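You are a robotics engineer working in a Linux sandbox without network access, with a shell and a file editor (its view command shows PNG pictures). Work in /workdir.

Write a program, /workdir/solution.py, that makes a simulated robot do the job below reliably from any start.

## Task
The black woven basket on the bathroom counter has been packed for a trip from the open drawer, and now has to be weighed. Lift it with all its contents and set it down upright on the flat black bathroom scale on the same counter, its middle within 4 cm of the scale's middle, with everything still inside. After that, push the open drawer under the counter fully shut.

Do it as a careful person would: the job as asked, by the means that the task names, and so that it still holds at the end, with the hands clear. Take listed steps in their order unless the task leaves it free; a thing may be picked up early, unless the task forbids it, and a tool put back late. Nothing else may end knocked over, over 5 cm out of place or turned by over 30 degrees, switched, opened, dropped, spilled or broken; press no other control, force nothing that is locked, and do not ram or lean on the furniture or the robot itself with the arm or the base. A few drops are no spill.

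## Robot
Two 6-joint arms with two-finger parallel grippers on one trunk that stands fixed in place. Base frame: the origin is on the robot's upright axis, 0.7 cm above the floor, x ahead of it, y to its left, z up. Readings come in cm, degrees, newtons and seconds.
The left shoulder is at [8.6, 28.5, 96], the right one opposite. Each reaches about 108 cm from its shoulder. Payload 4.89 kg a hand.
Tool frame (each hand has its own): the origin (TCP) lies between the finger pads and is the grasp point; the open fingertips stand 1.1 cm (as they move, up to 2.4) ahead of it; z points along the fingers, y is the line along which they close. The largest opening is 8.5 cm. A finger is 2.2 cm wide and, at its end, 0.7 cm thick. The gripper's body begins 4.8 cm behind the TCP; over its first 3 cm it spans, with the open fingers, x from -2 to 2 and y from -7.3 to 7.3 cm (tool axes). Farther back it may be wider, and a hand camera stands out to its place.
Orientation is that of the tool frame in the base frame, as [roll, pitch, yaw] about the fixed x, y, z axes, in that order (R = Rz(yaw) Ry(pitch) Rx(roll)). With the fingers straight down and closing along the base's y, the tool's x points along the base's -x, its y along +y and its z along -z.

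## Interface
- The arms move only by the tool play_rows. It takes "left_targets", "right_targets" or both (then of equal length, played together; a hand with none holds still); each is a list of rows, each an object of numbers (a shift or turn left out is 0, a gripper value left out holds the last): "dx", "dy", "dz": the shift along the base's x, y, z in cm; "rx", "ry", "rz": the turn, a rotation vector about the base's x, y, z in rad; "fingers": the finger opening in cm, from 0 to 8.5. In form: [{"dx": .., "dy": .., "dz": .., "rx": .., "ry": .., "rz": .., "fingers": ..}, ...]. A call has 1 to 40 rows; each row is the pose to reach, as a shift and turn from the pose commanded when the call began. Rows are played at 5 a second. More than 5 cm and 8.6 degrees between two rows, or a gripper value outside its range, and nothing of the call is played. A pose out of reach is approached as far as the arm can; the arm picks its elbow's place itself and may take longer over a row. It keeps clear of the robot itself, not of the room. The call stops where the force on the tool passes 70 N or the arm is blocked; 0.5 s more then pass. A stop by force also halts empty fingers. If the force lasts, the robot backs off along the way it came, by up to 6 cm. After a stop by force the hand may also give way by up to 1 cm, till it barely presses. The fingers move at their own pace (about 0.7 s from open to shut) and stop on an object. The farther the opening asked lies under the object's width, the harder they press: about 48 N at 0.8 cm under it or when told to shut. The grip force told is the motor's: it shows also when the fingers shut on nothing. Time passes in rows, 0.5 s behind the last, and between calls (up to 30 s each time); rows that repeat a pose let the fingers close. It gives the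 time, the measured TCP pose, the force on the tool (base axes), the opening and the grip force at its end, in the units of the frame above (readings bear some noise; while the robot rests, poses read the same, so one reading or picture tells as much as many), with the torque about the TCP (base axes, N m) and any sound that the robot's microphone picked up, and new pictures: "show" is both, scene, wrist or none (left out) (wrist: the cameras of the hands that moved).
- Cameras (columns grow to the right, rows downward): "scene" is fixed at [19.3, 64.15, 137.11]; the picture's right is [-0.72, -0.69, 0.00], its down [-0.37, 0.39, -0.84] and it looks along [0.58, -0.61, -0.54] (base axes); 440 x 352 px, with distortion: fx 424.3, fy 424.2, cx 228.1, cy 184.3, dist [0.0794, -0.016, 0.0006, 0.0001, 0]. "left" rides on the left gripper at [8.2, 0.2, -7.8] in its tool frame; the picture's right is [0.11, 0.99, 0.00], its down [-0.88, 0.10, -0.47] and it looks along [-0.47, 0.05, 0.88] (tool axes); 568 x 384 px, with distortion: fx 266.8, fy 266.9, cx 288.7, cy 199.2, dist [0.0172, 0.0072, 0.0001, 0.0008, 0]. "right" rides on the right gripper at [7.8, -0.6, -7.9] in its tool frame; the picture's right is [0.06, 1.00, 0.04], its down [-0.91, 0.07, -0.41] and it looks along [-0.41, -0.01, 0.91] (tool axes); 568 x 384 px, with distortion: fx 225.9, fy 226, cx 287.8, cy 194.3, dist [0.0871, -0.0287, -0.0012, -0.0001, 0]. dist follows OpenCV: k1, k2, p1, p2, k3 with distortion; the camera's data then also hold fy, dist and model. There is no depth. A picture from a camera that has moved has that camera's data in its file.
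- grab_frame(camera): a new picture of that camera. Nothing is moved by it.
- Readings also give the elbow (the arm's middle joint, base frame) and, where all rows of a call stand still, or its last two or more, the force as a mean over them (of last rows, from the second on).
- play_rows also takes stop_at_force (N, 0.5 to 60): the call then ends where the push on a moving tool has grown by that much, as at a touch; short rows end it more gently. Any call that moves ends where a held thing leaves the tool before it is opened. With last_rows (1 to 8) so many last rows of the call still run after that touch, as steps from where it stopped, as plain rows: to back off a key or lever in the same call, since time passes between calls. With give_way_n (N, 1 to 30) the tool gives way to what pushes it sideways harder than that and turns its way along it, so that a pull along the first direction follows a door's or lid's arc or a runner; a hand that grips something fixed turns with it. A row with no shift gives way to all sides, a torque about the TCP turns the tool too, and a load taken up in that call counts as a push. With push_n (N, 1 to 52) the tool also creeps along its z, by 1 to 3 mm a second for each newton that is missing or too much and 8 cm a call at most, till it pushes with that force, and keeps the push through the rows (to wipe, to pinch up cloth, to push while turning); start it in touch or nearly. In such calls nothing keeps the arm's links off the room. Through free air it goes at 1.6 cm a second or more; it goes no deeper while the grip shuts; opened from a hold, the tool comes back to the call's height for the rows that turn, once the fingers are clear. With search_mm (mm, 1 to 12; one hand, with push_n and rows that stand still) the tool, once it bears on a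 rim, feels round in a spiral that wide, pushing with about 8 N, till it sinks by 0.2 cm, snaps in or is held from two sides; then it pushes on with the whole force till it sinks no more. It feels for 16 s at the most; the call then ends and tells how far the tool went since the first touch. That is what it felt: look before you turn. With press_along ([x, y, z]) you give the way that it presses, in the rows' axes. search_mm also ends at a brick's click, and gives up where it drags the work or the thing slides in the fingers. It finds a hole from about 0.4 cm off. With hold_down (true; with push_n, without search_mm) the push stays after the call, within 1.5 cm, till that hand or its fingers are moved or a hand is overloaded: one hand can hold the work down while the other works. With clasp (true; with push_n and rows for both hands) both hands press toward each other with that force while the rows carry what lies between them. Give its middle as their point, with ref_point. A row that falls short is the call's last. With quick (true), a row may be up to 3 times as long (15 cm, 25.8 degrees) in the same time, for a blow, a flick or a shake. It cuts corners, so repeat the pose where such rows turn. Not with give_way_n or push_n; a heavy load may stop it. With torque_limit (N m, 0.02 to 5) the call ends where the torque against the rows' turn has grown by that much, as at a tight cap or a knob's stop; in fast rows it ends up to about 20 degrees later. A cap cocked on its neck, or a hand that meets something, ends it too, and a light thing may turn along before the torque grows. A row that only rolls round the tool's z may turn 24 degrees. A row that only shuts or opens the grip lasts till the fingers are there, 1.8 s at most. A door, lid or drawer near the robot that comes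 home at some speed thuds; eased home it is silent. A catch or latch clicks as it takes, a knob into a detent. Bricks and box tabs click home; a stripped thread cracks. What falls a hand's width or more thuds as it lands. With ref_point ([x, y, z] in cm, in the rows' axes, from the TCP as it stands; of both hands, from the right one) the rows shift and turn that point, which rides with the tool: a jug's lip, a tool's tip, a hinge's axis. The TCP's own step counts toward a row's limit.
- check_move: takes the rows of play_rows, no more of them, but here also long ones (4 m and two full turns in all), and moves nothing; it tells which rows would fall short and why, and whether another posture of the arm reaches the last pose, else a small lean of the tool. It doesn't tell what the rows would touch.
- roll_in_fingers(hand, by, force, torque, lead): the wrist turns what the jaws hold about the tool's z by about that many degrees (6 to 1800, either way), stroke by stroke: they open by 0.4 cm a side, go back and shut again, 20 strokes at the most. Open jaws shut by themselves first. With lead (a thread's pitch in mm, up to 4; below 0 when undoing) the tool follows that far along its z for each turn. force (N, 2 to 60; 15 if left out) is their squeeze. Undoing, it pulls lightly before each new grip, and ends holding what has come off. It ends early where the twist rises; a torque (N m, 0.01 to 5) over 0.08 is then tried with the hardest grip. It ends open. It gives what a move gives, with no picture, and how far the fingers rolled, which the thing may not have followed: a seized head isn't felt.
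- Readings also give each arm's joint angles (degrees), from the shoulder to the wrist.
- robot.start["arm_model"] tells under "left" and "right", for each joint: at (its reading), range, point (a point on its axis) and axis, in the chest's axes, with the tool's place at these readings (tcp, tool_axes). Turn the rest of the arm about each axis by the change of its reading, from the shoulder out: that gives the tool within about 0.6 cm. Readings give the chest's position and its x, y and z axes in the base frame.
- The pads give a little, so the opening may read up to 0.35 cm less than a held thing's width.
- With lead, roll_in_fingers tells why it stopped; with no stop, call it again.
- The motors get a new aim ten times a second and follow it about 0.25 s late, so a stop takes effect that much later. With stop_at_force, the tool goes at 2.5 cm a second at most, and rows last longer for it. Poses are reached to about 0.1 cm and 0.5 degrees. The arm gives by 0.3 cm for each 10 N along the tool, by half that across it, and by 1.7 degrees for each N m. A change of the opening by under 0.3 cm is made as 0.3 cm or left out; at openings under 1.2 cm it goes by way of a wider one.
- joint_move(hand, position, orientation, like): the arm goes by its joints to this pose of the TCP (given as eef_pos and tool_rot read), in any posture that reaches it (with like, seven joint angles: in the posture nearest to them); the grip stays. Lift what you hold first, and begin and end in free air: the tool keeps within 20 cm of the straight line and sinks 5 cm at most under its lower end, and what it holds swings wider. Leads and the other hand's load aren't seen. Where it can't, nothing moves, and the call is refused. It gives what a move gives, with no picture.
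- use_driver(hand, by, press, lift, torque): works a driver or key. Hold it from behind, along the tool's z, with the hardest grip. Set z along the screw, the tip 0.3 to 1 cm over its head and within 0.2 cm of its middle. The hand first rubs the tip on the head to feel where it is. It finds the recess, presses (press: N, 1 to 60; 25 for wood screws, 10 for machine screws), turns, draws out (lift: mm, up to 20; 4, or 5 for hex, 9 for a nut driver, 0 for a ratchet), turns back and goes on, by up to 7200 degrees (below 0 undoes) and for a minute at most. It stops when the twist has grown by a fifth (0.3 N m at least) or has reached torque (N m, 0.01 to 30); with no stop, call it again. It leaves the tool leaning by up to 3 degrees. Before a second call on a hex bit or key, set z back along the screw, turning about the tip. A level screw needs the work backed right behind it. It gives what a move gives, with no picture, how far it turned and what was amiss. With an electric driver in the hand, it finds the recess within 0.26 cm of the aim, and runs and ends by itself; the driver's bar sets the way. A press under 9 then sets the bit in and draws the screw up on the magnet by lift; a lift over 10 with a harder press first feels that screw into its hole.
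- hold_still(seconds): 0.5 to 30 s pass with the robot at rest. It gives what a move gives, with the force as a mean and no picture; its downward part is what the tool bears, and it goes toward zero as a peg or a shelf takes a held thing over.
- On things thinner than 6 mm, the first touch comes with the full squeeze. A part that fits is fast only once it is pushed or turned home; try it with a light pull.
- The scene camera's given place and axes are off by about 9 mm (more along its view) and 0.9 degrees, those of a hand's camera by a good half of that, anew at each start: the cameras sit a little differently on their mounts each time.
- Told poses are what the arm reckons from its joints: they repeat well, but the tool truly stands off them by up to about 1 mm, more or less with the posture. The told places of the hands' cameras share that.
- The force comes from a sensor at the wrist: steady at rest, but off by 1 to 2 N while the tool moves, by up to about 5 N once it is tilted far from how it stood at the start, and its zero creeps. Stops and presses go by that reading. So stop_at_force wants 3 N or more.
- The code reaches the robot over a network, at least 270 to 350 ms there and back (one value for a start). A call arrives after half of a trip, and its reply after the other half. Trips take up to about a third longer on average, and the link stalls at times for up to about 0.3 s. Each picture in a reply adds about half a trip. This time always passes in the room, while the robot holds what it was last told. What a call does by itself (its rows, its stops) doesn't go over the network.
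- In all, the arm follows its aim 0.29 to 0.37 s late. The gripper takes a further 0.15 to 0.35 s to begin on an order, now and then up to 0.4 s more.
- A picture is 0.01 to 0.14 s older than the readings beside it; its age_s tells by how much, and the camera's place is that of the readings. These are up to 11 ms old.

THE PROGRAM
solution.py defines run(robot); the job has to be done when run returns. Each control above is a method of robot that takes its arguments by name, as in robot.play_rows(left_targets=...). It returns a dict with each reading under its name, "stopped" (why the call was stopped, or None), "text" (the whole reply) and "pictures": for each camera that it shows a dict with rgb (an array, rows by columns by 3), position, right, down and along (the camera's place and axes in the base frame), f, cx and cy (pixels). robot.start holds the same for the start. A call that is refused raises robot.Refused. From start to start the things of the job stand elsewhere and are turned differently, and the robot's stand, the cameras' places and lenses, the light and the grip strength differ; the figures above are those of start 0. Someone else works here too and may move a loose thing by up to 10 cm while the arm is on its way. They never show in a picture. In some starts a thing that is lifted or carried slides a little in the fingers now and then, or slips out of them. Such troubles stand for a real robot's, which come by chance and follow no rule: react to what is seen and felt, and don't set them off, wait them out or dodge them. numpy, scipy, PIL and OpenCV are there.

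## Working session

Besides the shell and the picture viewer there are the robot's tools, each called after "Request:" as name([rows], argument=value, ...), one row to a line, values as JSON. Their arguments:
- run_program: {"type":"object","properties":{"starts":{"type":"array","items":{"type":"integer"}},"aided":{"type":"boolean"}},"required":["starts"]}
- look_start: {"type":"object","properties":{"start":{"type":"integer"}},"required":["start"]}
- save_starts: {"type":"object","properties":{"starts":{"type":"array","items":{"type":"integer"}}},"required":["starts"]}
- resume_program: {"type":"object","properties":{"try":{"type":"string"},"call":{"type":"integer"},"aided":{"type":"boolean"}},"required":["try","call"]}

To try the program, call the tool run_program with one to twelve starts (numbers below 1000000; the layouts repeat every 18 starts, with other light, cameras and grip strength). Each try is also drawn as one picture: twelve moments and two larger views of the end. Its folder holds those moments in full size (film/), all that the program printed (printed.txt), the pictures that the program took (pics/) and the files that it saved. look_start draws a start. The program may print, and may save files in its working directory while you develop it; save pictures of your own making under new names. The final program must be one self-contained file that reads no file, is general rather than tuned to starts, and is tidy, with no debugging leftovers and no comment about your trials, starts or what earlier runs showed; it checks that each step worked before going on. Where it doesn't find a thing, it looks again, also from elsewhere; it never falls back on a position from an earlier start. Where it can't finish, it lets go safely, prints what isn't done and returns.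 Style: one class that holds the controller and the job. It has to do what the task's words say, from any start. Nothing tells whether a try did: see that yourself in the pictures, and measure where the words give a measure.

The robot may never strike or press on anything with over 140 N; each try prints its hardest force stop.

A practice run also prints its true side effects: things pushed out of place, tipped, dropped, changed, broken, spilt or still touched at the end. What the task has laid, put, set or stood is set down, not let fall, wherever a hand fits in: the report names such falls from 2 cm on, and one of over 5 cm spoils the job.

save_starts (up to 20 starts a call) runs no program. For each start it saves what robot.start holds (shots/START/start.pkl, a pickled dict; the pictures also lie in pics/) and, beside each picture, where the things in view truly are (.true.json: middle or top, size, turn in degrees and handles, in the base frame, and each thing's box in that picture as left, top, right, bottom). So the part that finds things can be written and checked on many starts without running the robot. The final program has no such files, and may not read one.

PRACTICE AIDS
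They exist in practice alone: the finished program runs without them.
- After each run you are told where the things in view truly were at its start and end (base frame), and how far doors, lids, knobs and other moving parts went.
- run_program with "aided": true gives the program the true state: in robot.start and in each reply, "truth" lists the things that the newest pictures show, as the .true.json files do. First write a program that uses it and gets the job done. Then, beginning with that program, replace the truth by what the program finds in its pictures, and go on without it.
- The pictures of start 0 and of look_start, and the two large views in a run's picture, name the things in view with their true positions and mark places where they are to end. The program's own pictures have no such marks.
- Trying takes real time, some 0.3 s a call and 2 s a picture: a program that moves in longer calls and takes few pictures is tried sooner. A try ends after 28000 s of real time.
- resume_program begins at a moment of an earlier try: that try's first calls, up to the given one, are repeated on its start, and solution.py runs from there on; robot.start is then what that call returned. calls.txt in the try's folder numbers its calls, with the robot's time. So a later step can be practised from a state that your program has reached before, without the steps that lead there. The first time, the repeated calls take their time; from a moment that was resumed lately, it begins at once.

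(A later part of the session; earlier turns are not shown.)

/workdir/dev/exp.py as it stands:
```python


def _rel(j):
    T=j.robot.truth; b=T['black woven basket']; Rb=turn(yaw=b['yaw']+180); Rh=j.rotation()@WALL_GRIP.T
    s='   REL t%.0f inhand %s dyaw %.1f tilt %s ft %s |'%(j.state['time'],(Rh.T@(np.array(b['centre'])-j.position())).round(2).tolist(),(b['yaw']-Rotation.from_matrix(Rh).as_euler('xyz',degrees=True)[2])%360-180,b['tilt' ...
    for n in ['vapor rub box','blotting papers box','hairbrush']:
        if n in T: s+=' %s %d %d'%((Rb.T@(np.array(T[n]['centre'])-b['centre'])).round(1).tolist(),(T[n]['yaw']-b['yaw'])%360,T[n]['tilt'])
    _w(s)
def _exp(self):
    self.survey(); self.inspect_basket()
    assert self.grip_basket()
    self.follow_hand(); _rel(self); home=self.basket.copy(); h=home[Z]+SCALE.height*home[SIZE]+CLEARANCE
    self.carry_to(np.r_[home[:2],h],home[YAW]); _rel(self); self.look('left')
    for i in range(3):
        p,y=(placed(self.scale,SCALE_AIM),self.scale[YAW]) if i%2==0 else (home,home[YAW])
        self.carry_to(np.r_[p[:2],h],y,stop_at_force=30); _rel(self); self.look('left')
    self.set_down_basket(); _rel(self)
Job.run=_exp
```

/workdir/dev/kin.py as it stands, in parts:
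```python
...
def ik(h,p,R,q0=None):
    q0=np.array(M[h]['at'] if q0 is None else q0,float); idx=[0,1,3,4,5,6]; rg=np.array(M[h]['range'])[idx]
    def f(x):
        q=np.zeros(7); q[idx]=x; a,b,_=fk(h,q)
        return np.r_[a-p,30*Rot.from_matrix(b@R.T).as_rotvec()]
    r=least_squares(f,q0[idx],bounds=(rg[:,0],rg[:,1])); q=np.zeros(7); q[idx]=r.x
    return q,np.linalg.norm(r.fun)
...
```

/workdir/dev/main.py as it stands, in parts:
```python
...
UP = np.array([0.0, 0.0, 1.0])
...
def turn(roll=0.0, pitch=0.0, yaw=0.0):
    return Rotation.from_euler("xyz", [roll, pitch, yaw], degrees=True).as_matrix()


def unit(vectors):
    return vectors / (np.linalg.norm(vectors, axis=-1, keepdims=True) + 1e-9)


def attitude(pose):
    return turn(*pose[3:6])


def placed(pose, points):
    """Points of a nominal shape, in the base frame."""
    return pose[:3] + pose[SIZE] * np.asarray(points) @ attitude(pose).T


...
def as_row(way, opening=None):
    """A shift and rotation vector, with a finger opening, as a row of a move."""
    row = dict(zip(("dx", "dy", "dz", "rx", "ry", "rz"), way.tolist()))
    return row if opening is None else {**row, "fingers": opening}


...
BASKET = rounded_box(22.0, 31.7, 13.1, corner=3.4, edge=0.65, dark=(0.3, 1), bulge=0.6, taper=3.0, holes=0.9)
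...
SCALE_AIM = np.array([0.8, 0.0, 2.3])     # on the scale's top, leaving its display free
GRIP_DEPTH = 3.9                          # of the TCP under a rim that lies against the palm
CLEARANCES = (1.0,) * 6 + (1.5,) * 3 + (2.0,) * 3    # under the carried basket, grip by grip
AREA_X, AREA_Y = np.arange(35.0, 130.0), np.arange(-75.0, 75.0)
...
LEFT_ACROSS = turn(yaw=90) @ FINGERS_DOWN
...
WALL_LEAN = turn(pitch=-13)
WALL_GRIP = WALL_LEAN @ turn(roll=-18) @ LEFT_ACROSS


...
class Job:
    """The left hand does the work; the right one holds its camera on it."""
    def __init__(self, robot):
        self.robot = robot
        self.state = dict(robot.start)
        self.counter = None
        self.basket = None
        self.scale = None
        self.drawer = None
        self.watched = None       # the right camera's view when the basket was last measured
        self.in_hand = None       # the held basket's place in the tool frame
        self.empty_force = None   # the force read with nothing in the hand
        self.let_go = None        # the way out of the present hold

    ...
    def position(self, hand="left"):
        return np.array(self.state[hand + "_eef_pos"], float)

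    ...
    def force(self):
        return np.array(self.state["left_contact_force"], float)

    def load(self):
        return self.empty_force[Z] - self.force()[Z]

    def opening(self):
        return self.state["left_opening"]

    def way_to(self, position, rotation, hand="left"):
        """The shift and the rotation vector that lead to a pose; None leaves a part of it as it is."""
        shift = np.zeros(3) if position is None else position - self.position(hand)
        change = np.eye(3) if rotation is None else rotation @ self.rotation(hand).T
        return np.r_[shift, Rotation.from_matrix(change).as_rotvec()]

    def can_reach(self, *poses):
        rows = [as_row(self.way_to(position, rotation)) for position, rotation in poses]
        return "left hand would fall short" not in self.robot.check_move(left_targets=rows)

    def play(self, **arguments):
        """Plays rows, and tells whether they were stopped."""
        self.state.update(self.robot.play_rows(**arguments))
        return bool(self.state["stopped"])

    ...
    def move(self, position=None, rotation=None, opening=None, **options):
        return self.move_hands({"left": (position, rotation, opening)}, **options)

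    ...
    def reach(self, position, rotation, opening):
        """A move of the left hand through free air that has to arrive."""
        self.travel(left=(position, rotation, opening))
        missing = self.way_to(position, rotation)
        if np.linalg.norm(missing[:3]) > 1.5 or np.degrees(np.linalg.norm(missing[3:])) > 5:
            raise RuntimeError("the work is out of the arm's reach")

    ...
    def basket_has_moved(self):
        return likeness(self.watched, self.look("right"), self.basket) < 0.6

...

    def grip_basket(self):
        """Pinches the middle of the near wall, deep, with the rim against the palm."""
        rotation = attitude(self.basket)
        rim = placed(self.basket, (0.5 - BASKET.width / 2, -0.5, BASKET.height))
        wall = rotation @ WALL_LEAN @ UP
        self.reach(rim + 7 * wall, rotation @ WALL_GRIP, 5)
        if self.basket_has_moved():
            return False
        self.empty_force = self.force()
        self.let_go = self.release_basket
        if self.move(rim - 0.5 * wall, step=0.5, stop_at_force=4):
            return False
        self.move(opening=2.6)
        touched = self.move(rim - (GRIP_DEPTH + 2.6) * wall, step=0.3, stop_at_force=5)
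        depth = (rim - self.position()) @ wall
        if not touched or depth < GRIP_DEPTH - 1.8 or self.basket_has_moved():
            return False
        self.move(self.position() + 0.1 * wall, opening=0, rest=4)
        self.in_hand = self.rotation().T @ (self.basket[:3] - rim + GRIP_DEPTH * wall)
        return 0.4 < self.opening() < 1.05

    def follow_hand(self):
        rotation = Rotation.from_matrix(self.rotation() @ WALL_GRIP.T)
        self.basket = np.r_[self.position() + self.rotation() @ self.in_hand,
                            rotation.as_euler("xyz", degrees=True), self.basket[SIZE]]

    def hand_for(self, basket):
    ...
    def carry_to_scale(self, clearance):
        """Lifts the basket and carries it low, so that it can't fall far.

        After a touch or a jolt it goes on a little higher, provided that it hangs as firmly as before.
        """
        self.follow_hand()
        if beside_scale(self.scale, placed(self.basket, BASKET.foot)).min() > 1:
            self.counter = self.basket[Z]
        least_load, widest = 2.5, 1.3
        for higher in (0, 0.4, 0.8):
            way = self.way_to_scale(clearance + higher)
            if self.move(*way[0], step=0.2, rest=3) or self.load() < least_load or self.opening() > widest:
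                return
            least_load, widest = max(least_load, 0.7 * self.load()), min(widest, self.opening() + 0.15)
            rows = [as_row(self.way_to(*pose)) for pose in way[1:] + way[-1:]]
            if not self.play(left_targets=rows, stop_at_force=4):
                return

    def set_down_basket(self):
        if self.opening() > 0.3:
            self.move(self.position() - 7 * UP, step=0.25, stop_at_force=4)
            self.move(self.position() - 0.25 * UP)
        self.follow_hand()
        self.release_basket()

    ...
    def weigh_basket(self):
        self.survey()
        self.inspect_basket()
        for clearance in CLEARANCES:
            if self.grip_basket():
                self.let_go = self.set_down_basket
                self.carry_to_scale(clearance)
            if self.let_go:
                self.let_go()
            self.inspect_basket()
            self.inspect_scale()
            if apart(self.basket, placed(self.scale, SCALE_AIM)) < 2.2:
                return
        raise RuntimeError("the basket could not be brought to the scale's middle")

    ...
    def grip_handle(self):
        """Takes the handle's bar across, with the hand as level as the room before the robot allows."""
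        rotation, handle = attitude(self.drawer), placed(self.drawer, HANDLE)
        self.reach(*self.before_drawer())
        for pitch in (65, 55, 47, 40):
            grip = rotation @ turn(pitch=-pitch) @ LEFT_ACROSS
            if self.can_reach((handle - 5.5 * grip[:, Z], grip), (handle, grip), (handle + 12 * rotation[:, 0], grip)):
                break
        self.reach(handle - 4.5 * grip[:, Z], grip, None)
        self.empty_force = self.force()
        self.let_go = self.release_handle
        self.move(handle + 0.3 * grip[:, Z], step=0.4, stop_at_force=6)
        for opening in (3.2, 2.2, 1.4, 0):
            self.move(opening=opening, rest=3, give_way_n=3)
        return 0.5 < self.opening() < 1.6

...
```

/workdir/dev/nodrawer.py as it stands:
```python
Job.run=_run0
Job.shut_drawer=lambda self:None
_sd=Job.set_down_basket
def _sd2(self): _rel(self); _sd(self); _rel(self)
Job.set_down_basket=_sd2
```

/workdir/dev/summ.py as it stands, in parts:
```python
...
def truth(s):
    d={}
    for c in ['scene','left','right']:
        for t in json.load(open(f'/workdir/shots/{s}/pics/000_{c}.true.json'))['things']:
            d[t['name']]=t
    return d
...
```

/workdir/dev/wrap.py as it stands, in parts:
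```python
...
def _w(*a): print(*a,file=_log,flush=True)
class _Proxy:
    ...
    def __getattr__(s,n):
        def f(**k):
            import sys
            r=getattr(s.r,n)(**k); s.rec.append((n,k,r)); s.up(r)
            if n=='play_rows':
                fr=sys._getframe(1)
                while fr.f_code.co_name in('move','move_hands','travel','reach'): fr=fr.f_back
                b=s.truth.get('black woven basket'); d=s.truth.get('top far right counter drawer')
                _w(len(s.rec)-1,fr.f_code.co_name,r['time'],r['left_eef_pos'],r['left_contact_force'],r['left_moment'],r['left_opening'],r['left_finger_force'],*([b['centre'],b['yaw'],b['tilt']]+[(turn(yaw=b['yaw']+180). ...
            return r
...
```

```bash
cd /workdir && sed -i "s/in('move','move_hands'/in('play','move','move_hands'/" dev/wrap.py && cat dev/kin.py dev/summ.py | head -80; awk '$1>=18 && $1<=30' runs/025_start110/log.txt | sed 's/, /,/g' | awk '/LOC|REL/{next}{print $1,$3,$4,$5,$7,$9,$10,$11,($0~/stopped/)?"STOP":""}'
```

```text
import sys; sys.path.insert(0,'/workdir/dev')
from base import *
from summ import truth
from scipy.optimize import least_squares
st=pickle.load(open('/workdir/shots/0/start.pkl','rb')); M=st['arm_model']
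def fk(h,q):
    m=M[h]; R=np.eye(3); t=np.zeros(3); pts=[]
    for i in range(7):
        p=np.array(m['point'][i]); a=np.array(m['axis'][i]); pts.append(R@p+t+[0,0,96])
        r=Rot.from_rotvec(a*np.radians(q[i]-m['at'][i])).as_matrix()
        t=t+R@(p-r@p); R=R@r
    return R@np.array(m['tcp'])+t+[0,0,96],R@np.array(m['tool_axes']).T,np.array(pts)
def ik(h,p,R,q0=None):
    q0=np.array(M[h]['at'] if q0 is None else q0,float); idx=[0,1,3,4,5,6]; rg=np.array(M[h]['range'])[idx]
    def f(x):
        q=np.zeros(7); q[idx]=x; a,b,_=fk(h,q)
        return np.r_[a-p,30*Rot.from_matrix(b@R.T).as_rotvec()]
    r=least_squares(f,q0[idx],bounds=(rg[:,0],rg[:,1])); q=np.zeros(7); q[idx]=r.x
    return q,np.linalg.norm(r.fun)
if __name__=='__main__':
  np.set_printoptions(precision=0,suppress=True,linewidth=200)
  for s in [0,1,5,7,9,11,13,17]:
    d=truth(s); t=d['black woven basket']; c=np.array(t['centre']); W,L,H=t['size']; yaw=(t['yaw']+90)%180-90; top=t['foot_top_z'][1]
    sc=np.array(d['bathroom scale pan']['top']); sy=d['bathroom scale pan']['yaw']+90
    for lean in (0,15,30):
        R=Ry(-13)@Rx(-lean)@Rz(90)@DOWN
        g=np.array([c[0],c[1],top])+Rz(yaw)@np.array([-W/2+1.2,0,-2.5])
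        g2=np.array([sc[0],sc[1],top+2.4])+Rz(sy)@np.array([-W/2+1.2,0,-2.5])
        a=ik('left',g,Rz(yaw)@R); b=ik('left',g+[0,0,12],Rz(yaw)@R); e=ik('left',g2,Rz(sy)@R)
        v=ik('left',[c[0]-2,c[1]+6,top+22],Ry(-5)@Rx(-30)@Rz(90)@DOWN)
        print(s,lean,a[0],'%.1f'%a[1],b[0][3].round(),'%.1f'%b[1],e[0],'%.1f'%e[1],v[0],'%.1f'%v[1])
    hd=np.array(d['top far right counter drawer']['handles'][0])
    for pit in (45,70):
        print('   drawer',pit,ik('left',hd-[8,0,0],Ry(-pit)@DOWN)[0],ik('left',hd+[8,0,0],Ry(-pit)@DOWN)[0])
import json,pickle,sys,glob
import numpy as np
def truth(s):
    d={}
    for c in ['scene','left','right']:
        for t in json.load(open(f'/workdir/shots/{s}/pics/000_{c}.true.json'))['things']:
            d[t['name']]=t
    return d
if __name__=='__main__':
  for s in range(20):
    d=truth(s); st=pickle.load(open(f'shots/{s}/start.pkl','rb'))
    print('==',s,st['left_eef_pos'],st['right_eef_pos'],st['pictures']['scene']['position'],st['pictures']['scene']['along'])
    for n,t in d.items():
        t=dict(t); t.pop('box',0); t.pop('name')
        if any(k in n for k in['basket','scale','drawer']): print('  ',n,t)
    print('   others',[(n,t.get('centre')) for n,t in d.items() if not any(k in n for k in['basket','scale','drawer'])])
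  print(st.keys()); print(st['arm_model']); print(st['text']); print({k:v for k,v in st['pictures']['left'].items() if k!='rgb'})
18 33.2 [65.51,-18.8,95.22] [0.4,-1.3,-6.7] 0.76 [75.6,-17.3,92.4] -176.0 0 
19 38.3 [66.54,-9.33,95.3] [0.4,-1.6,-6.8] 0.76 [76.7,-8.1,92.5] -177.0 1 STOP
20 40.2 [66.64,-9.42,95.63] [0.1,-1.0,-7.0] 0.76 [76.8,-8.1,92.8] -177.0 0 
21 41.6 [66.59,-9.29,95.69] [0.5,-0.3,-6.5] 0.76 [76.7,-8.0,92.8] -177.0 0 STOP
22 43.6 [66.59,-9.23,96.03] [0.4,-0.9,-6.7] 0.76 [76.7,-8.0,93.1] -177.0 0 
23 44.9 [66.61,-9.05,96.06] [0.6,-1.0,-6.4] 0.76 [76.8,-7.9,93.2] -178.0 1 STOP
24 46.9 [66.58,-9.19,95.32] [0.3,-3.8,-7.0] 0.76 [76.8,-8.1,92.5] -178.0 1 STOP
25 48.2 [66.57,-9.21,95.25] [-0.2,-4.8,-6.1] 0.76 [76.8,-8.1,92.4] -178.0 1 
26 49.9 [66.67,-9.12,95.13] [0.9,-1.4,-1.5] 2.64 [77.0,-8.4,91.4] -180.0 0 
27 55.4 [64.12,-9.19,105.83] [0.1,-1.3,-1.4] 2.64 [77.0,-8.4,91.4] -180.0 0 
28 57.3 [67.76,-2.08,120.21] [1.5,-2.2,-2.4] 8.52 [77.0,-8.4,91.4] -180.0 0 
```

```bash
cd /workdir/dev && cat > marg.py <<'EOF'
import sys,os,glob,pickle; sys.path.insert(0,'/workdir/dev')
import numpy as np
from kin import ik
from summ import truth
import main as m
def margin(p,R):
    u=np.r_[p[:2]-(3.1,28.5),0]; u/=np.linalg.norm(u); lo,hi=-25,30
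    q0=ik('left',p+lo*u,R)[0]
    for _ in range(7):
        mid=(lo+hi)/2; q,e=ik('left',p+mid*u,R,q0)
        if e<0.05: lo=mid; q0=q
        else: hi=mid
    return lo
for s in (map(int,sys.argv[1:]) if len(sys.argv)>1 else range(20)):
    d=truth(s)
    if 'black woven basket' not in d: print(s,'no basket'); continue
    t=d['black woven basket']; k=t['size'][2]/13.1
    b=np.r_[t['centre'][:2],t['foot_top_z'][0],0,0,(t['yaw']+90)%180-90,k]
    out=[]
    for lean in (18,30,42):
        rim=m.placed(b,(0.5-11,-0.5,13.1)); R=m.attitude(b)@m.WALL_LEAN
        out.append(margin(rim+7*R@m.UP,R@m.turn(roll=-lean)@m.LEFT_ACROSS))
    so=''
    if 'bathroom scale pan' in d:
        sc=d['bathroom scale pan']; g=np.r_[sc['top'],0,0,sc['yaw']+90,k]; R=m.attitude(g)@m.WALL_LEAN
        so='| scale %s %.0f'%(sc['top'][:2],margin(m.placed(g,(0.5-11,-0.5,13.1))+7*R@m.UP,R@m.turn(roll=-18)@m.LEFT_ACROSS))
    print(s,s%18,np.round(b[[0,1,2,5]]).tolist(),'k%.2f'%k,np.round(out).tolist(),so)
EOF
python3 marg.py
```

```text
0 0 [76.0, -15.0, 79.0, 4.0] k1.00 [16.0, 19.0, 22.0] | scale [79.2, 25.0] 30
1 1 [76.0, -28.0, 77.0, -11.0] k0.96 [8.0, 11.0, 12.0] | scale [89.2, 23.4] 20
2 2 [76.0, -17.0, 84.0, 4.0] k1.06 [12.0, 16.0, 19.0] | scale [82.3, 21.5] 26
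3 3 [73.0, -16.0, 76.0, 3.0] k0.97 [18.0, 21.0, 23.0] | scale [78.8, 20.7] 30
4 4 [74.0, -8.0, 85.0, 7.0] k1.06 [20.0, 24.0, 26.0] | scale [81.3, 28.3] 28
5 5 [78.0, -25.0, 85.0, -3.0] k1.07 [6.0, 10.0, 12.0] | scale [91.5, 9.3] 12
6 6 [74.0, -18.0, 75.0, 0.0] k0.95 [16.0, 19.0, 21.0] | scale [84.7, 33.8] 28
7 7 [83.0, -10.0, 83.0, 3.0] k1.06 [13.0, 16.0, 19.0] | scale [95.0, 29.9] 14
8 8 [77.0, -18.0, 76.0, 0.0] k0.96 [15.0, 18.0, 20.0] | scale [86.1, 23.8] 24
9 9 [74.0, -30.0, 85.0, -2.0] k1.08 [5.0, 9.0, 12.0] | scale [90.0, 14.2] 13
10 10 [72.0, -22.0, 79.0, 1.0] k1.00 [14.0, 17.0, 20.0] | scale [80.6, 30.6] 29
11 11 [68.0, -27.0, 75.0, -4.0] k0.95 [14.0, 17.0, 19.0] | scale [79.6, 14.2] 29
12 12 [77.0, -14.0, 80.0, 2.0] k1.01 [16.0, 19.0, 21.0] | scale [87.2, 20.2] 23
13 13 [76.0, -19.0, 88.0, 0.0] k1.10 [11.0, 14.0, 17.0] | scale [82.3, 23.6] 25
14 14 [78.0, -20.0, 77.0, 3.0] k0.96 [11.0, 14.0, 17.0] | scale [84.9, 31.2] 26
15 15 [80.0, -15.0, 86.0, 6.0] k1.08 [11.0, 15.0, 18.0] | scale [81.3, 27.6] 27
16 16 [75.0, -15.0, 77.0, -2.0] k0.95 [18.0, 21.0, 23.0] | scale [85.6, 26.5] 23
17 17 [71.0, -30.0, 85.0, 0.0] k1.07 [7.0, 11.0, 14.0] | scale [86.5, 20.9] 21
18 0 [76.0, -15.0, 79.0, 4.0] k1.00 [16.0, 19.0, 22.0] | scale [79.2, 25.0] 30
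19 1 [76.0, -28.0, 77.0, -11.0] k0.96 [8.0, 11.0, 12.0] | scale [89.2, 23.4] 20
```

```bash
cd /workdir/dev && cp main.py main_v4.py && python3 - <<'EOF'
s=open('main.py').read()
def rep(a,b,n=1):
    global s
    assert s.count(a)==n,(a,s.count(a))
    s=s.replace(a,b)
rep("GRIP_DEPTH = 3.9                          # of the TCP under a rim that lies against the palm\n",
    "PALM_EDGE = np.array([-2.0, 0.0, -4.8])   # in the tool frame; meets the rim when the hand leans\n")
rep("WALL_GRIP = WALL_LEAN @ turn(roll=-18) @ LEFT_ACROSS\n","")
rep("        self.in_hand = None       #","        self.grip = None          # the tool's rotation in the held basket's frame\n        self.in_hand = None       #")
rep(s[s.index('    def grip_basket(self):'):s.index('    def follow_hand(self):')],'''    def grip_basket(self):
        """Pinches the middle of the near wall, deep, with the rim against the palm."""
        rotation = attitude(self.basket)
        rim = placed(self.basket, (0.5 - BASKET.width / 2, -0.5, BASKET.height))
        wall = rotation @ WALL_LEAN @ UP
        for lean in (18, 28, 38):
            self.grip = WALL_LEAN @ turn(roll=-lean) @ LEFT_ACROSS
            if self.can_reach([rim + 7 * wall, rim - 4 * wall], rotation @ self.grip):
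                break
        deepest = rim + (rotation @ self.grip @ PALM_EDGE @ wall) * wall
        self.reach(rim + 7 * wall, rotation @ self.grip, 5)
        if self.basket_has_moved():
            return False
        self.empty_force = self.force()
        self.let_go = self.release_basket
        if self.move(rim - 0.5 * wall, step=0.5, stop_at_force=4):
            return False
        self.move(opening=2.6)
        touched = self.move(deepest - 2.6 * wall, step=0.3, stop_at_force=5)
        if not touched or (self.position() - deepest) @ wall > 1.8 or self.basket_has_moved():
            return False
        self.move(self.position() + 0.1 * wall, opening=0, rest=4)
        self.in_hand = self.rotation().T @ (self.basket[:3] - deepest)
        return 0.4 < self.opening() < 1.05

''')
rep("WALL_GRIP","self.grip",2)
rep('''    def can_reach(self, *poses):
        rows = [as_row(self.way_to(position, rotation)) for position, rotation in poses]
''','''    def can_reach(self, positions, rotation):
        rows = [as_row(self.way_to(position, rotation)) for position in positions]
''')
rep("self.can_reach((handle - 5.5 * grip[:, Z], grip), (handle, grip), (handle + 12 * rotation[:, 0], grip))",
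    "self.can_reach([handle - 5.5 * grip[:, Z], handle, handle + 12 * rotation[:, 0]], grip)")
rep('''            if not self.play(left_targets=rows, stop_at_force=4):
                return
''','''            if not self.play(left_targets=rows, stop_at_force=4):
                return
        self.move(self.position() - 1.5 * unit((way[-1][0] - way[0][0]) * (1, 1, 0)), step=0.3, stop_at_force=8)
''')
rep('''        After a touch or a jolt it goes on a little higher, provided that it hangs as firmly as before.
''','''        After a touch or a jolt it goes on a little higher, provided that the basket hangs as firmly
        as before. It backs away from what keeps stopping it.
''')
rep('''        if self.opening() > 0.3:
            self.move(self.position() - 7 * UP, step=0.25, stop_at_force=4)
            self.move(self.position() - 0.25 * UP)
''','''        """Lowers the basket till its weight is off the hand, and lets go."""
        for _ in range(3 if self.opening() > 0.3 else 0):
            self.move(self.position() - 6 * UP, step=0.25, stop_at_force=4)
            self.move(self.position() - 0.25 * UP, rest=3)
            if self.load() < 3:
                break
''')
open('main.py','w').write(s)
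EOF
sed -i 's/WALL_GRIP.T/j.grip.T/' exp.py
cat > lean.py <<'EOF'
_cr=Job.can_reach
def _cr2(self,p,R):
    r=_cr(self,p,R); l=np.degrees(np.arccos(-(WALL_LEAN.T@self.grip)[2,2])); _w('  LEAN',l,r)
    return r and l>(33 if abs(self.robot.start['left_eef_pos'][0]-52.6)<0.5 else 23)
Job.can_reach=_cr2
EOF
(cat main.py wrap.py; echo "_run0=Job.run"; cat exp.py nodrawer.py lean.py) > ../solution.py; python3 -m pyflakes main.py 2>&1 | head; python3 -c "import ast;ast.parse(open('/workdir/solution.py').read())"
```

```text
python3.13: No module named pyflakes
```

Request:
run_program(starts=[117,120,109], aided=true)

```text
start 117: the program ran to its end; ended at 343 s after 190 calls; force stops 0; side effects: none; picture: runs/026_start117/film.png
truly, at the start (base frame, cm): black woven basket middle [74.4, -29.6, 92.4], turned 178.0 degrees; bathroom scale pan top [90.0, 14.2, 87.8], turned -115.0 degrees; top far right counter drawer middle [79.7, 7.7, 64.2], slid to 10.47 (shut 0.0, open 39.8); hairbrush middle [77.8, -24.6, 95.9], turned 82.0 degrees; blotting papers box middle [74.4, -24.3, 92.7], turned -96.0 degrees; vapor rub box middle [72.9, -36.4, 95.8], turned -174.0 degrees; heat patches box middle [74.6, -25.4, 88.5], turned -92.0 degrees; cotton balls box middle [74.1, -36.5, 89.5], turned 178.0 degrees; room spray can middle [68.1, -52.8, 97.8], turned -100.0 degrees; body mist can middle [77.8, -53.9, 96.7], turned -115.0 degrees; basin stopper middle [94.3, -26.2, 86.7], turned -152.0 degrees
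truly, at the end (base frame, cm): black woven basket middle [74.4, -29.6, 92.4], turned 178.0 degrees; bathroom scale pan top [90.0, 14.2, 87.8], turned -115.0 degrees; top far right counter drawer middle [79.7, 7.7, 64.2], slid to 10.47 (shut 0.0, open 39.8); room spray can middle [68.1, -52.8, 97.8], turned -100.0 degrees; body mist can middle [77.8, -53.9, 96.7], turned -115.0 degrees; tanning mousse can middle [67.0, -69.2, 95.9], turned -125.0 degrees; left arm of the red reading glasses middle [72.8, -63.0, 87.7], turned to 0.0 degrees (shut 0.0, open 80.0); vapor rub box middle [72.9, -36.4, 95.8], turned -174.0 degrees; scent refill can middle [92.6, -51.4, 97.3], turned -110.0 degrees; right arm of the red reading glasses middle [85.5, -67.0, 87.7], turned to 0.0 degrees (shut 0.0, open 80.0); cotton balls box middle [74.1, -36.5, 89.5], turned 178.0 degrees
truly, parts that move: top far right counter drawer slides from 0 (shut) to 398 (open) mm: 104.7 at the start, 104.7 to 104.7 on the way, 104.7 at the end; soap dispenser pump slides from 0 (shut) to 14 (open) mm: -0 at the start, -0 to -0 on the way, -0 at the end; left arm of the red reading glasses turns from 0 (shut) to 80 (open) degrees: 0 at the start, 0 to 0 on the way, 0 at the end; right arm of the red reading glasses turns from 0 (shut) to 80 (open) degrees: 0 at the start, 0 to 0 on the way, 0 at the end
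Not done: the basket is not on the scale and the drawer is not shut (the basket could not be brought to the scale's middle).

start 120: the program ran to its end; ended at 336 s after 190 calls; force stops 0; side effects: none; picture: runs/026_start120/film.png
truly, at the start (base frame, cm): black woven basket middle [77.0, -13.9, 86.2], turned -178.0 degrees; bathroom scale pan top [87.2, 20.2, 81.9], turned -89.0 degrees; top far right counter drawer middle [78.6, 19.9, 59.9], slid to 9.75 (shut 0.0, open 37.0); vapor rub box middle [76.1, -20.4, 89.3], turned -170.0 degrees; room spray can middle [74.3, -37.3, 91.2], turned -94.0 degrees; blotting papers box middle [76.6, -9.1, 86.4], turned -92.0 degrees; hairbrush middle [79.7, -9.0, 89.4], turned 86.0 degrees; cotton balls box middle [77.2, -20.3, 83.5], turned -178.0 degrees; heat patches box middle [76.8, -10.0, 82.5], turned -88.0 degrees; body mist can middle [83.4, -37.2, 90.2], turned -109.0 degrees
truly, at the end (base frame, cm): black woven basket middle [77.0, -13.9, 86.2], turned -178.0 degrees; bathroom scale pan top [87.2, 20.2, 81.9], turned -89.0 degrees; top far right counter drawer middle [78.6, 19.9, 59.9], slid to 9.75 (shut 0.0, open 37.0); room spray can middle [74.3, -37.3, 91.2], turned -94.0 degrees; tanning mousse can middle [75.1, -52.5, 89.4], turned -119.0 degrees; body mist can middle [83.4, -37.2, 90.2], turned -109.0 degrees; left arm of the red reading glasses middle [79.7, -46.1, 81.8], turned to 0.0 degrees (shut 0.0, open 80.0); vapor rub box middle [76.1, -20.4, 89.3], turned -170.0 degrees; red reading glasses middle [84.5, -53.8, 81.5], turned -11.0 degrees; scent refill can middle [96.8, -33.3, 90.7], turned -104.0 degrees; right arm of the red reading glasses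 middle [91.9, -48.5, 81.8], turned to 0.0 degrees (shut 0.0, open 80.0); cotton balls box middle [77.2, -20.3, 83.5], turned -178.0 degrees; bathroom scale middle [85.5, 20.1, 80.7], turned -89.0 degrees
truly, parts that move: top far right counter drawer slides from 0 (shut) to 370 (open) mm: 97.5 at the start, 97.5 to 97.5 on the way, 97.5 at the end; left arm of the red reading glasses turns from 0 (shut) to 80 (open) degrees: 0 at the start, 0 to 0 on the way, 0 at the end; right arm of the red reading glasses turns from 0 (shut) to 80 (open) degrees: 0 at the start, 0 to 0 on the way, 0 at the end
Not done: the basket is not on the scale and the drawer is not shut (the basket could not be brought to the scale's middle).

start 109: the program ran to its end; ended at 356 s after 178 calls; force stops 0; side effects: none; picture: runs/026_start109/film.png
truly, at the start (base frame, cm): black woven basket middle [76.4, -28.1, 83.5], turned 169.0 degrees; bathroom scale pan top [89.2, 23.4, 79.4], turned -103.0 degrees; top far right counter drawer middle [79.0, 4.8, 58.4], slid to 9.3 (shut 0.0, open 35.3); tanning mousse can middle [70.7, -64.0, 86.6], turned -123.0 degrees; room spray can middle [71.0, -49.4, 88.3], turned -98.0 degrees; bathroom scale middle [87.5, 23.8, 78.3], turned -103.0 degrees
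truly, at the end (base frame, cm): black woven basket middle [76.4, -28.1, 83.5], turned 169.0 degrees; bathroom scale pan top [89.2, 23.4, 79.4], turned -103.0 degrees; top far right counter drawer middle [79.0, 4.8, 58.4], slid to 9.3 (shut 0.0, open 35.3); room spray can middle [71.0, -49.4, 88.3], turned -98.0 degrees; tanning mousse can middle [70.7, -64.0, 86.6], turned -123.0 degrees; body mist can middle [79.7, -49.9, 87.3], turned -113.0 degrees; left arm of the red reading glasses middle [75.6, -58.2, 79.3], turned to 0.0 degrees (shut 0.0, open 80.0); vapor rub box middle [74.2, -33.9, 86.5], turned 177.0 degrees; red reading glasses middle [79.7, -65.8, 79.0], turned -15.0 degrees; scent refill can middle [92.8, -47.1, 87.8], turned -108.0 degrees; right arm of the red reading glasses middle [87.0, -61.2, 79.3], turned to 0.0 degrees (shut 0.0, open 80.0); cotton balls box middle [75.3, -34.1, 80.9], turned 169.0 degrees; soaking bowl middle [84.4, 60.4, 80.2], turned 177.0 degrees
truly, parts that move: top far right counter drawer slides from 0 (shut) to 353 (open) mm: 93 at the start, 93 to 93 on the way, 93 at the end; soap dispenser pump slides from 0 (shut) to 12 (open) mm: -0 at the start, -0 to -0 on the way, -0 at the end; left arm of the red reading glasses turns from 0 (shut) to 80 (open) degrees: 0 at the start, 0 to 0 on the way, 0 at the end; right arm of the red reading glasses turns from 0 (shut) to 80 (open) degrees: 0 at the start, 0 to 0 on the way, 0 at the end
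Not done: the basket is not on the scale and the drawer is not shut (the basket could not be brought to the scale's middle).
```

```bash
cd /workdir && for s in 117 120 109; do echo == $s; sed -n 7,16p runs/026_start$s/log.txt | sed 's/, /,/g' | awk '/LOC|REL|LEAN/{print substr($0,1,100);next}{print $1,$2,$3,$4,$5,$6,$7,($0~/stopped/)?substr($0,index($0,"stopped"),60):""}'; done; python3 - <<'EOF'
import pickle
for s in (117,109):
    R=pickle.load(open(f'/workdir/runs/026_start{s}/rec.pkl','rb')); print([(i,r[1]['camera']) for i,r in enumerate(R[:24]) if r[0]=='grab_frame'])
EOF
```

```text
== 117
  LOC basket 1 [74.83,-30.24,85.3,0.0,-0.0,-2.19,1.08] sight 0.90 share 0.94 score 0.59 
  LEAN 18.000000000000007 True
  LEAN 28.000000000000025 True
  LEAN 38.000000000000014 True
14 grip_basket 19.9 [61.93,-30.3,106.17] [-0.3,-3.0,-0.5] [0.26,-0.04,0.12] 5.04 
16 grip_basket 24.5 [63.68,-30.33,98.92] [0.2,-3.1,-0.7] [0.26,0.01,0.06] 5.04 
17 grip_basket 26.5 [63.68,-30.33,98.92] [0.1,-3.1,-0.4] [0.28,0.0,0.08] 2.62 
18 grip_basket 28.0 [63.54,-30.34,99.34] [-0.1,-3.3,-0.9] [0.27,-0.03,0.11] 2.62 
19 release_basket 33.5 [61.04,-30.2,110.12] [-0.4,-3.1,-0.7] [0.29,-0.06,0.11] 2.62 
20 inspect_basket 35.3 [65.9,-24.22,120.32] [-0.2,-2.2,-0.2] [0.24,-0.03,0.09] 8.5 
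== 120
  LOC basket 1 [76.76,-13.84,80.33,0.0,-0.0,2.65,0.99] sight 0.74 share 0.86 score 0.29 
  LEAN 18.000000000000007 True
  LEAN 28.000000000000025 True
  LEAN 38.000000000000014 True
14 grip_basket 19.6 [64.8,-14.82,100.14] [-1.3,-2.3,2.4] [0.37,-0.08,0.16] 5.03 
16 grip_basket 24.5 [66.51,-14.81,92.83] [-1.5,-2.4,2.2] [0.35,-0.12,0.18] 5.03 
17 grip_basket 26.4 [66.51,-14.82,92.83] [-1.4,-2.7,2.2] [0.38,-0.11,0.18] 2.65 
18 grip_basket 28.0 [66.42,-14.87,93.23] [-0.9,-2.6,1.7] [0.32,-0.06,0.12] 2.65 
19 release_basket 33.5 [63.93,-14.97,103.97] [-1.0,-2.6,1.8] [0.34,-0.07,0.11] 2.65 
20 inspect_basket 35.2 [67.77,-7.76,114.34] [-0.8,-2.3,1.4] [0.3,-0.08,0.11] 8.5 
== 109
  LOC basket 1 [75.47,-27.75,78.87,0.0,0.0,-11.24,0.96] sight 0.90 share 0.93 score 0.47 
  LEAN 18.000000000000007 True
  LEAN 28.000000000000025 True
13 grip_basket 20.2 [63.96,-25.98,98.18] [0.5,1.1,0.8] [-0.05,0.1,-0.02] 5.04 
15 grip_basket 24.9 [65.7,-26.31,90.9] [0.3,0.5,0.8] [0.03,0.1,-0.01] 5.04 
16 grip_basket 26.7 [65.7,-26.3,90.9] [0.2,0.5,0.9] [0.02,0.09,-0.01] 2.64 
17 grip_basket 28.8 [65.36,-26.18,92.08] [0.8,0.7,0.3] [-0.04,0.15,-0.08] 2.64 
18 release_basket 34.4 [62.94,-25.72,102.8] [0.8,0.7,0.5] [-0.01,0.13,-0.06] 2.64 
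19 inspect_basket 36.1 [66.46,-21.73,112.32] [-0.2,0.7,0.2] [-0.02,0.02,-0.02] 8.47 
  LOC basket 1 [75.47,-27.75,78.85,0.0,0.0,-11.21,0.96] sight 0.91 share 0.92 score 0.47 
[(3, 'left'), (4, 'right'), (6, 'left'), (7, 'right'), (9, 'right'), (10, 'left'), (15, 'right'), (21, 'right'), (22, 'left')]
[(3, 'left'), (4, 'right'), (6, 'left'), (7, 'right'), (9, 'right'), (10, 'left'), (14, 'right'), (20, 'right'), (21, 'left'), (23, 'left')]
```

```bash
cd /workdir/dev && sed -i 's/deepest = rim + (rotation/deepest = rim - (rotation/' main.py && grep -n "deepest" main.py && python3 -c "
from main import *
for l in (18,28,38): print(l, (WALL_LEAN@turn(roll=-l)@LEFT_ACROSS@PALM_EDGE)@(WALL_LEAN@UP))
" && (cat main.py wrap.py; echo "_run0=Job.run"; cat exp.py nodrawer.py lean.py) > ../solution.py
```

```text
489:        deepest = rim - (rotation @ self.grip @ PALM_EDGE @ wall) * wall
498:        touched = self.move(deepest - 2.6 * wall, step=0.3, stop_at_force=5)
499:        if not touched or (self.position() - deepest) @ wall > 1.8 or self.basket_has_moved():
502:        self.in_hand = self.rotation().T @ (self.basket[:3] - deepest)
18 3.947037289466842
28 3.299205320151067
38 2.551128666660948
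```

Request:
run_program(starts=[117,120,109], aided=true)

```text
start 117: the program ran to its end; ended at 78 s after 32 calls; force stops 0; side effects: none; picture: runs/027_start117/film.png
truly, at the start (base frame, cm): black woven basket middle [74.4, -29.6, 92.4], turned 178.0 degrees; bathroom scale pan top [90.0, 14.2, 87.8], turned -115.0 degrees; top far right counter drawer middle [79.7, 7.7, 64.2], slid to 10.47 (shut 0.0, open 39.8); hairbrush middle [77.8, -24.6, 95.9], turned 82.0 degrees; blotting papers box middle [74.4, -24.3, 92.7], turned -96.0 degrees; vapor rub box middle [72.9, -36.4, 95.8], turned -174.0 degrees; heat patches box middle [74.6, -25.4, 88.5], turned -92.0 degrees; cotton balls box middle [74.1, -36.5, 89.5], turned 178.0 degrees; room spray can middle [68.1, -52.8, 97.8], turned -100.0 degrees; body mist can middle [77.8, -53.9, 96.7], turned -115.0 degrees; basin stopper middle [94.3, -26.2, 86.7], turned -152.0 degrees
truly, at the end (base frame, cm): black woven basket middle [89.9, 14.5, 94.9], turned 154.0 degrees; top far right counter drawer middle [79.7, 7.7, 64.2], slid to 10.47 (shut 0.0, open 39.8); soap dispenser pump middle [104.9, -16.3, 101.9], slid to -0.0 (shut 0.0, open 1.4); vapor rub box middle [85.8, 8.8, 98.3], turned 162.0 degrees; blotting papers box middle [91.9, 19.3, 95.2], turned -120.0 degrees; hairbrush middle [95.0, 17.8, 98.4], turned 59.0 degrees; soap dispenser middle [105.7, -17.0, 92.5], turned -41.0 degrees; basin stopper middle [94.3, -26.2, 86.7], turned -152.0 degrees; cotton balls box middle [86.9, 8.3, 92.0], turned 154.0 degrees; heat patches box middle [91.7, 18.3, 91.0], turned -116.0 degrees; bathroom scale middle [88.3, 15.0, 86.6], turned -115.0 degrees
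truly, parts that move: top far right counter drawer slides from 0 (shut) to 398 (open) mm: 104.7 at the start, 104.7 to 104.7 on the way, 104.7 at the end; soap dispenser pump slides from 0 (shut) to 14 (open) mm: -0 at the start, -0 to -0 on the way, -0 at the end; left arm of the red reading glasses turns from 0 (shut) to 80 (open) degrees: 0 at the start, 0 to 0 on the way, 0 at the end; right arm of the red reading glasses turns from 0 (shut) to 80 (open) degrees: 0 at the start, 0 to 0 on the way, 0 at the end
The basket stands on the scale and the drawer is shut.

start 120: the program ran to its end; ended at 116 s after 55 calls; force stops 0; side effects: none; picture: runs/027_start120/film.png
truly, at the start (base frame, cm): black woven basket middle [77.0, -13.9, 86.2], turned -178.0 degrees; bathroom scale pan top [87.2, 20.2, 81.9], turned -89.0 degrees; top far right counter drawer middle [78.6, 19.9, 59.9], slid to 9.75 (shut 0.0, open 37.0); vapor rub box middle [76.1, -20.4, 89.3], turned -170.0 degrees; room spray can middle [74.3, -37.3, 91.2], turned -94.0 degrees; blotting papers box middle [76.6, -9.1, 86.4], turned -92.0 degrees; hairbrush middle [79.7, -9.0, 89.4], turned 86.0 degrees; cotton balls box middle [77.2, -20.3, 83.5], turned -178.0 degrees; heat patches box middle [76.8, -10.0, 82.5], turned -88.0 degrees; body mist can middle [83.4, -37.2, 90.2], turned -109.0 degrees
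truly, at the end (base frame, cm): black woven basket middle [86.3, 20.1, 88.5], turned -179.0 degrees; top far right counter drawer middle [78.6, 19.9, 59.9], slid to 9.75 (shut 0.0, open 37.0); vapor rub box middle [85.4, 13.7, 91.7], turned -171.0 degrees; hairbrush middle [89.3, 25.0, 91.8], turned 86.0 degrees; blotting papers box middle [86.2, 25.0, 88.7], turned -93.0 degrees; room spray can middle [74.3, -37.3, 91.2], turned -94.0 degrees; body mist can middle [83.4, -37.2, 90.2], turned -109.0 degrees; scent refill can middle [96.8, -33.3, 90.7], turned -104.0 degrees; heat patches box middle [86.4, 24.0, 84.8], turned -89.0 degrees; cotton balls box middle [86.6, 13.7, 85.8], turned -179.0 degrees; basin stopper middle [95.9, -1.6, 80.8], turned 173.0 degrees; soap dispenser pump middle [112.4, 1.2, 95.0], slid to -0.0 (shut 0.0, open 1.3); bathroom scale middle [85.5, 20.1, 80.7], turned -89.0 degrees
truly, parts that move: top far right counter drawer slides from 0 (shut) to 370 (open) mm: 97.5 at the start, 97.5 to 97.5 on the way, 97.5 at the end; left arm of the red reading glasses turns from 0 (shut) to 80 (open) degrees: 0 at the start, 0 to 0 on the way, 0 at the end; right arm of the red reading glasses turns from 0 (shut) to 80 (open) degrees: 0 at the start, 0 to 0 on the way, 0 at the end; soap dispenser pump slides from 0 (shut) to 13 (open) mm: -0 at the start, -0 to -0 on the way, -0 at the end
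The basket stands on the scale and the drawer is shut.

start 109: the program ran to its end; ended at 80 s after 31 calls; force stops 0; side effects: none; picture: runs/027_start109/film.png
truly, at the start (base frame, cm): black woven basket middle [76.4, -28.1, 83.5], turned 169.0 degrees; bathroom scale pan top [89.2, 23.4, 79.4], turned -103.0 degrees; top far right counter drawer middle [79.0, 4.8, 58.4], slid to 9.3 (shut 0.0, open 35.3); tanning mousse can middle [70.7, -64.0, 86.6], turned -123.0 degrees; room spray can middle [71.0, -49.4, 88.3], turned -98.0 degrees; bathroom scale middle [87.5, 23.8, 78.3], turned -103.0 degrees
truly, at the end (base frame, cm): black woven basket middle [87.2, 23.7, 85.7], turned 166.0 degrees; top far right counter drawer middle [79.0, 4.8, 58.4], slid to 9.3 (shut 0.0, open 35.3); soap dispenser pump middle [105.3, -12.4, 91.9], slid to -0.0 (shut 0.0, open 1.2); vapor rub box middle [84.5, 18.0, 88.7], turned 174.0 degrees; hairbrush middle [91.0, 27.4, 88.8], turned 70.0 degrees; blotting papers box middle [88.1, 28.2, 85.9], turned -108.0 degrees; cotton balls box middle [85.6, 17.7, 83.1], turned 166.0 degrees; basin stopper middle [96.7, -14.5, 78.4], turned 137.0 degrees; soap dispenser middle [106.0, -11.8, 83.6], turned 43.0 degrees; heat patches box middle [88.0, 27.3, 82.2], turned -104.0 degrees; soaking bowl middle [84.4, 60.4, 80.2], turned 177.0 degrees
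truly, parts that move: top far right counter drawer slides from 0 (shut) to 353 (open) mm: 93 at the start, 93 to 93 on the way, 93 at the end; soap dispenser pump slides from 0 (shut) to 12 (open) mm: -0 at the start, -0 to -0 on the way, -0 at the end; left arm of the red reading glasses turns from 0 (shut) to 80 (open) degrees: 0 at the start, 0 to 0 on the way, 0 at the end; right arm of the red reading glasses turns from 0 (shut) to 80 (open) degrees: 0 at the start, 0 to 0 on the way, 0 at the end; pin tin lid turns from 0 (shut) to 110 (open) degrees: -0 at the start, -0 to -0 on the way, -0 at the end; top right counter drawer slides from 0 (shut) to 353 (open) mm: 0 at the start, 0 to 0 on the way, 0 at the end; ultrasonic cleaner start button slides from 0 (shut) to 3 (open) mm: -0 at the start, -0 to -0 on the way, -0 at the end
The basket stands on the scale and the drawer is shut.
```

```bash
cd /workdir && grep -E "carry_to|set_down" runs/027_start120/log.txt | sed 's/, /,/g' | awk '{print $1,$2,$4,$5,$7,$8,"tilt",$11,($0~/stopped/)?"STOP":""}'; cd dev && cp main.py main_v5.py && cat main.py wrap.py > ../solution.py && python3 -c "import ast;ast.parse(open('/workdir/solution.py').read())"
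```

```text
21 carry_to_scale [67.09,-14.87,90.78] [-1.0,-2.8,-6.7] 0.86 19.9 tilt 2 
22 carry_to_scale [68.0,-12.4,92.08] [0.3,-1.1,3.5] 1.25 0.7 tilt 0 STOP
23 carry_to_scale [68.22,-12.3,92.06] [-3.1,0.7,8.4] 1.01 19.3 tilt 0 
24 set_down_basket [68.22,-12.26,92.06] [-2.1,0.4,2.2] 0.94 20.1 tilt 0 STOP
25 set_down_basket [68.25,-12.34,92.06] [-1.5,0.8,6.9] 0.9 19.7 tilt 0 
44 carry_to_scale [68.73,-12.78,91.64] [-1.2,-2.0,-7.3] 1.01 19.4 tilt 5 
45 carry_to_scale [76.52,19.57,93.37] [-0.9,-2.8,-5.6] 0.97 19.7 tilt 3 
46 set_down_basket [76.45,19.56,92.45] [-0.7,-3.1,-3.6] 0.82 19.3 tilt 0 STOP
47 set_down_basket [76.55,19.61,92.44] [-0.3,-3.9,3.0] 0.82 19.3 tilt 0 
```

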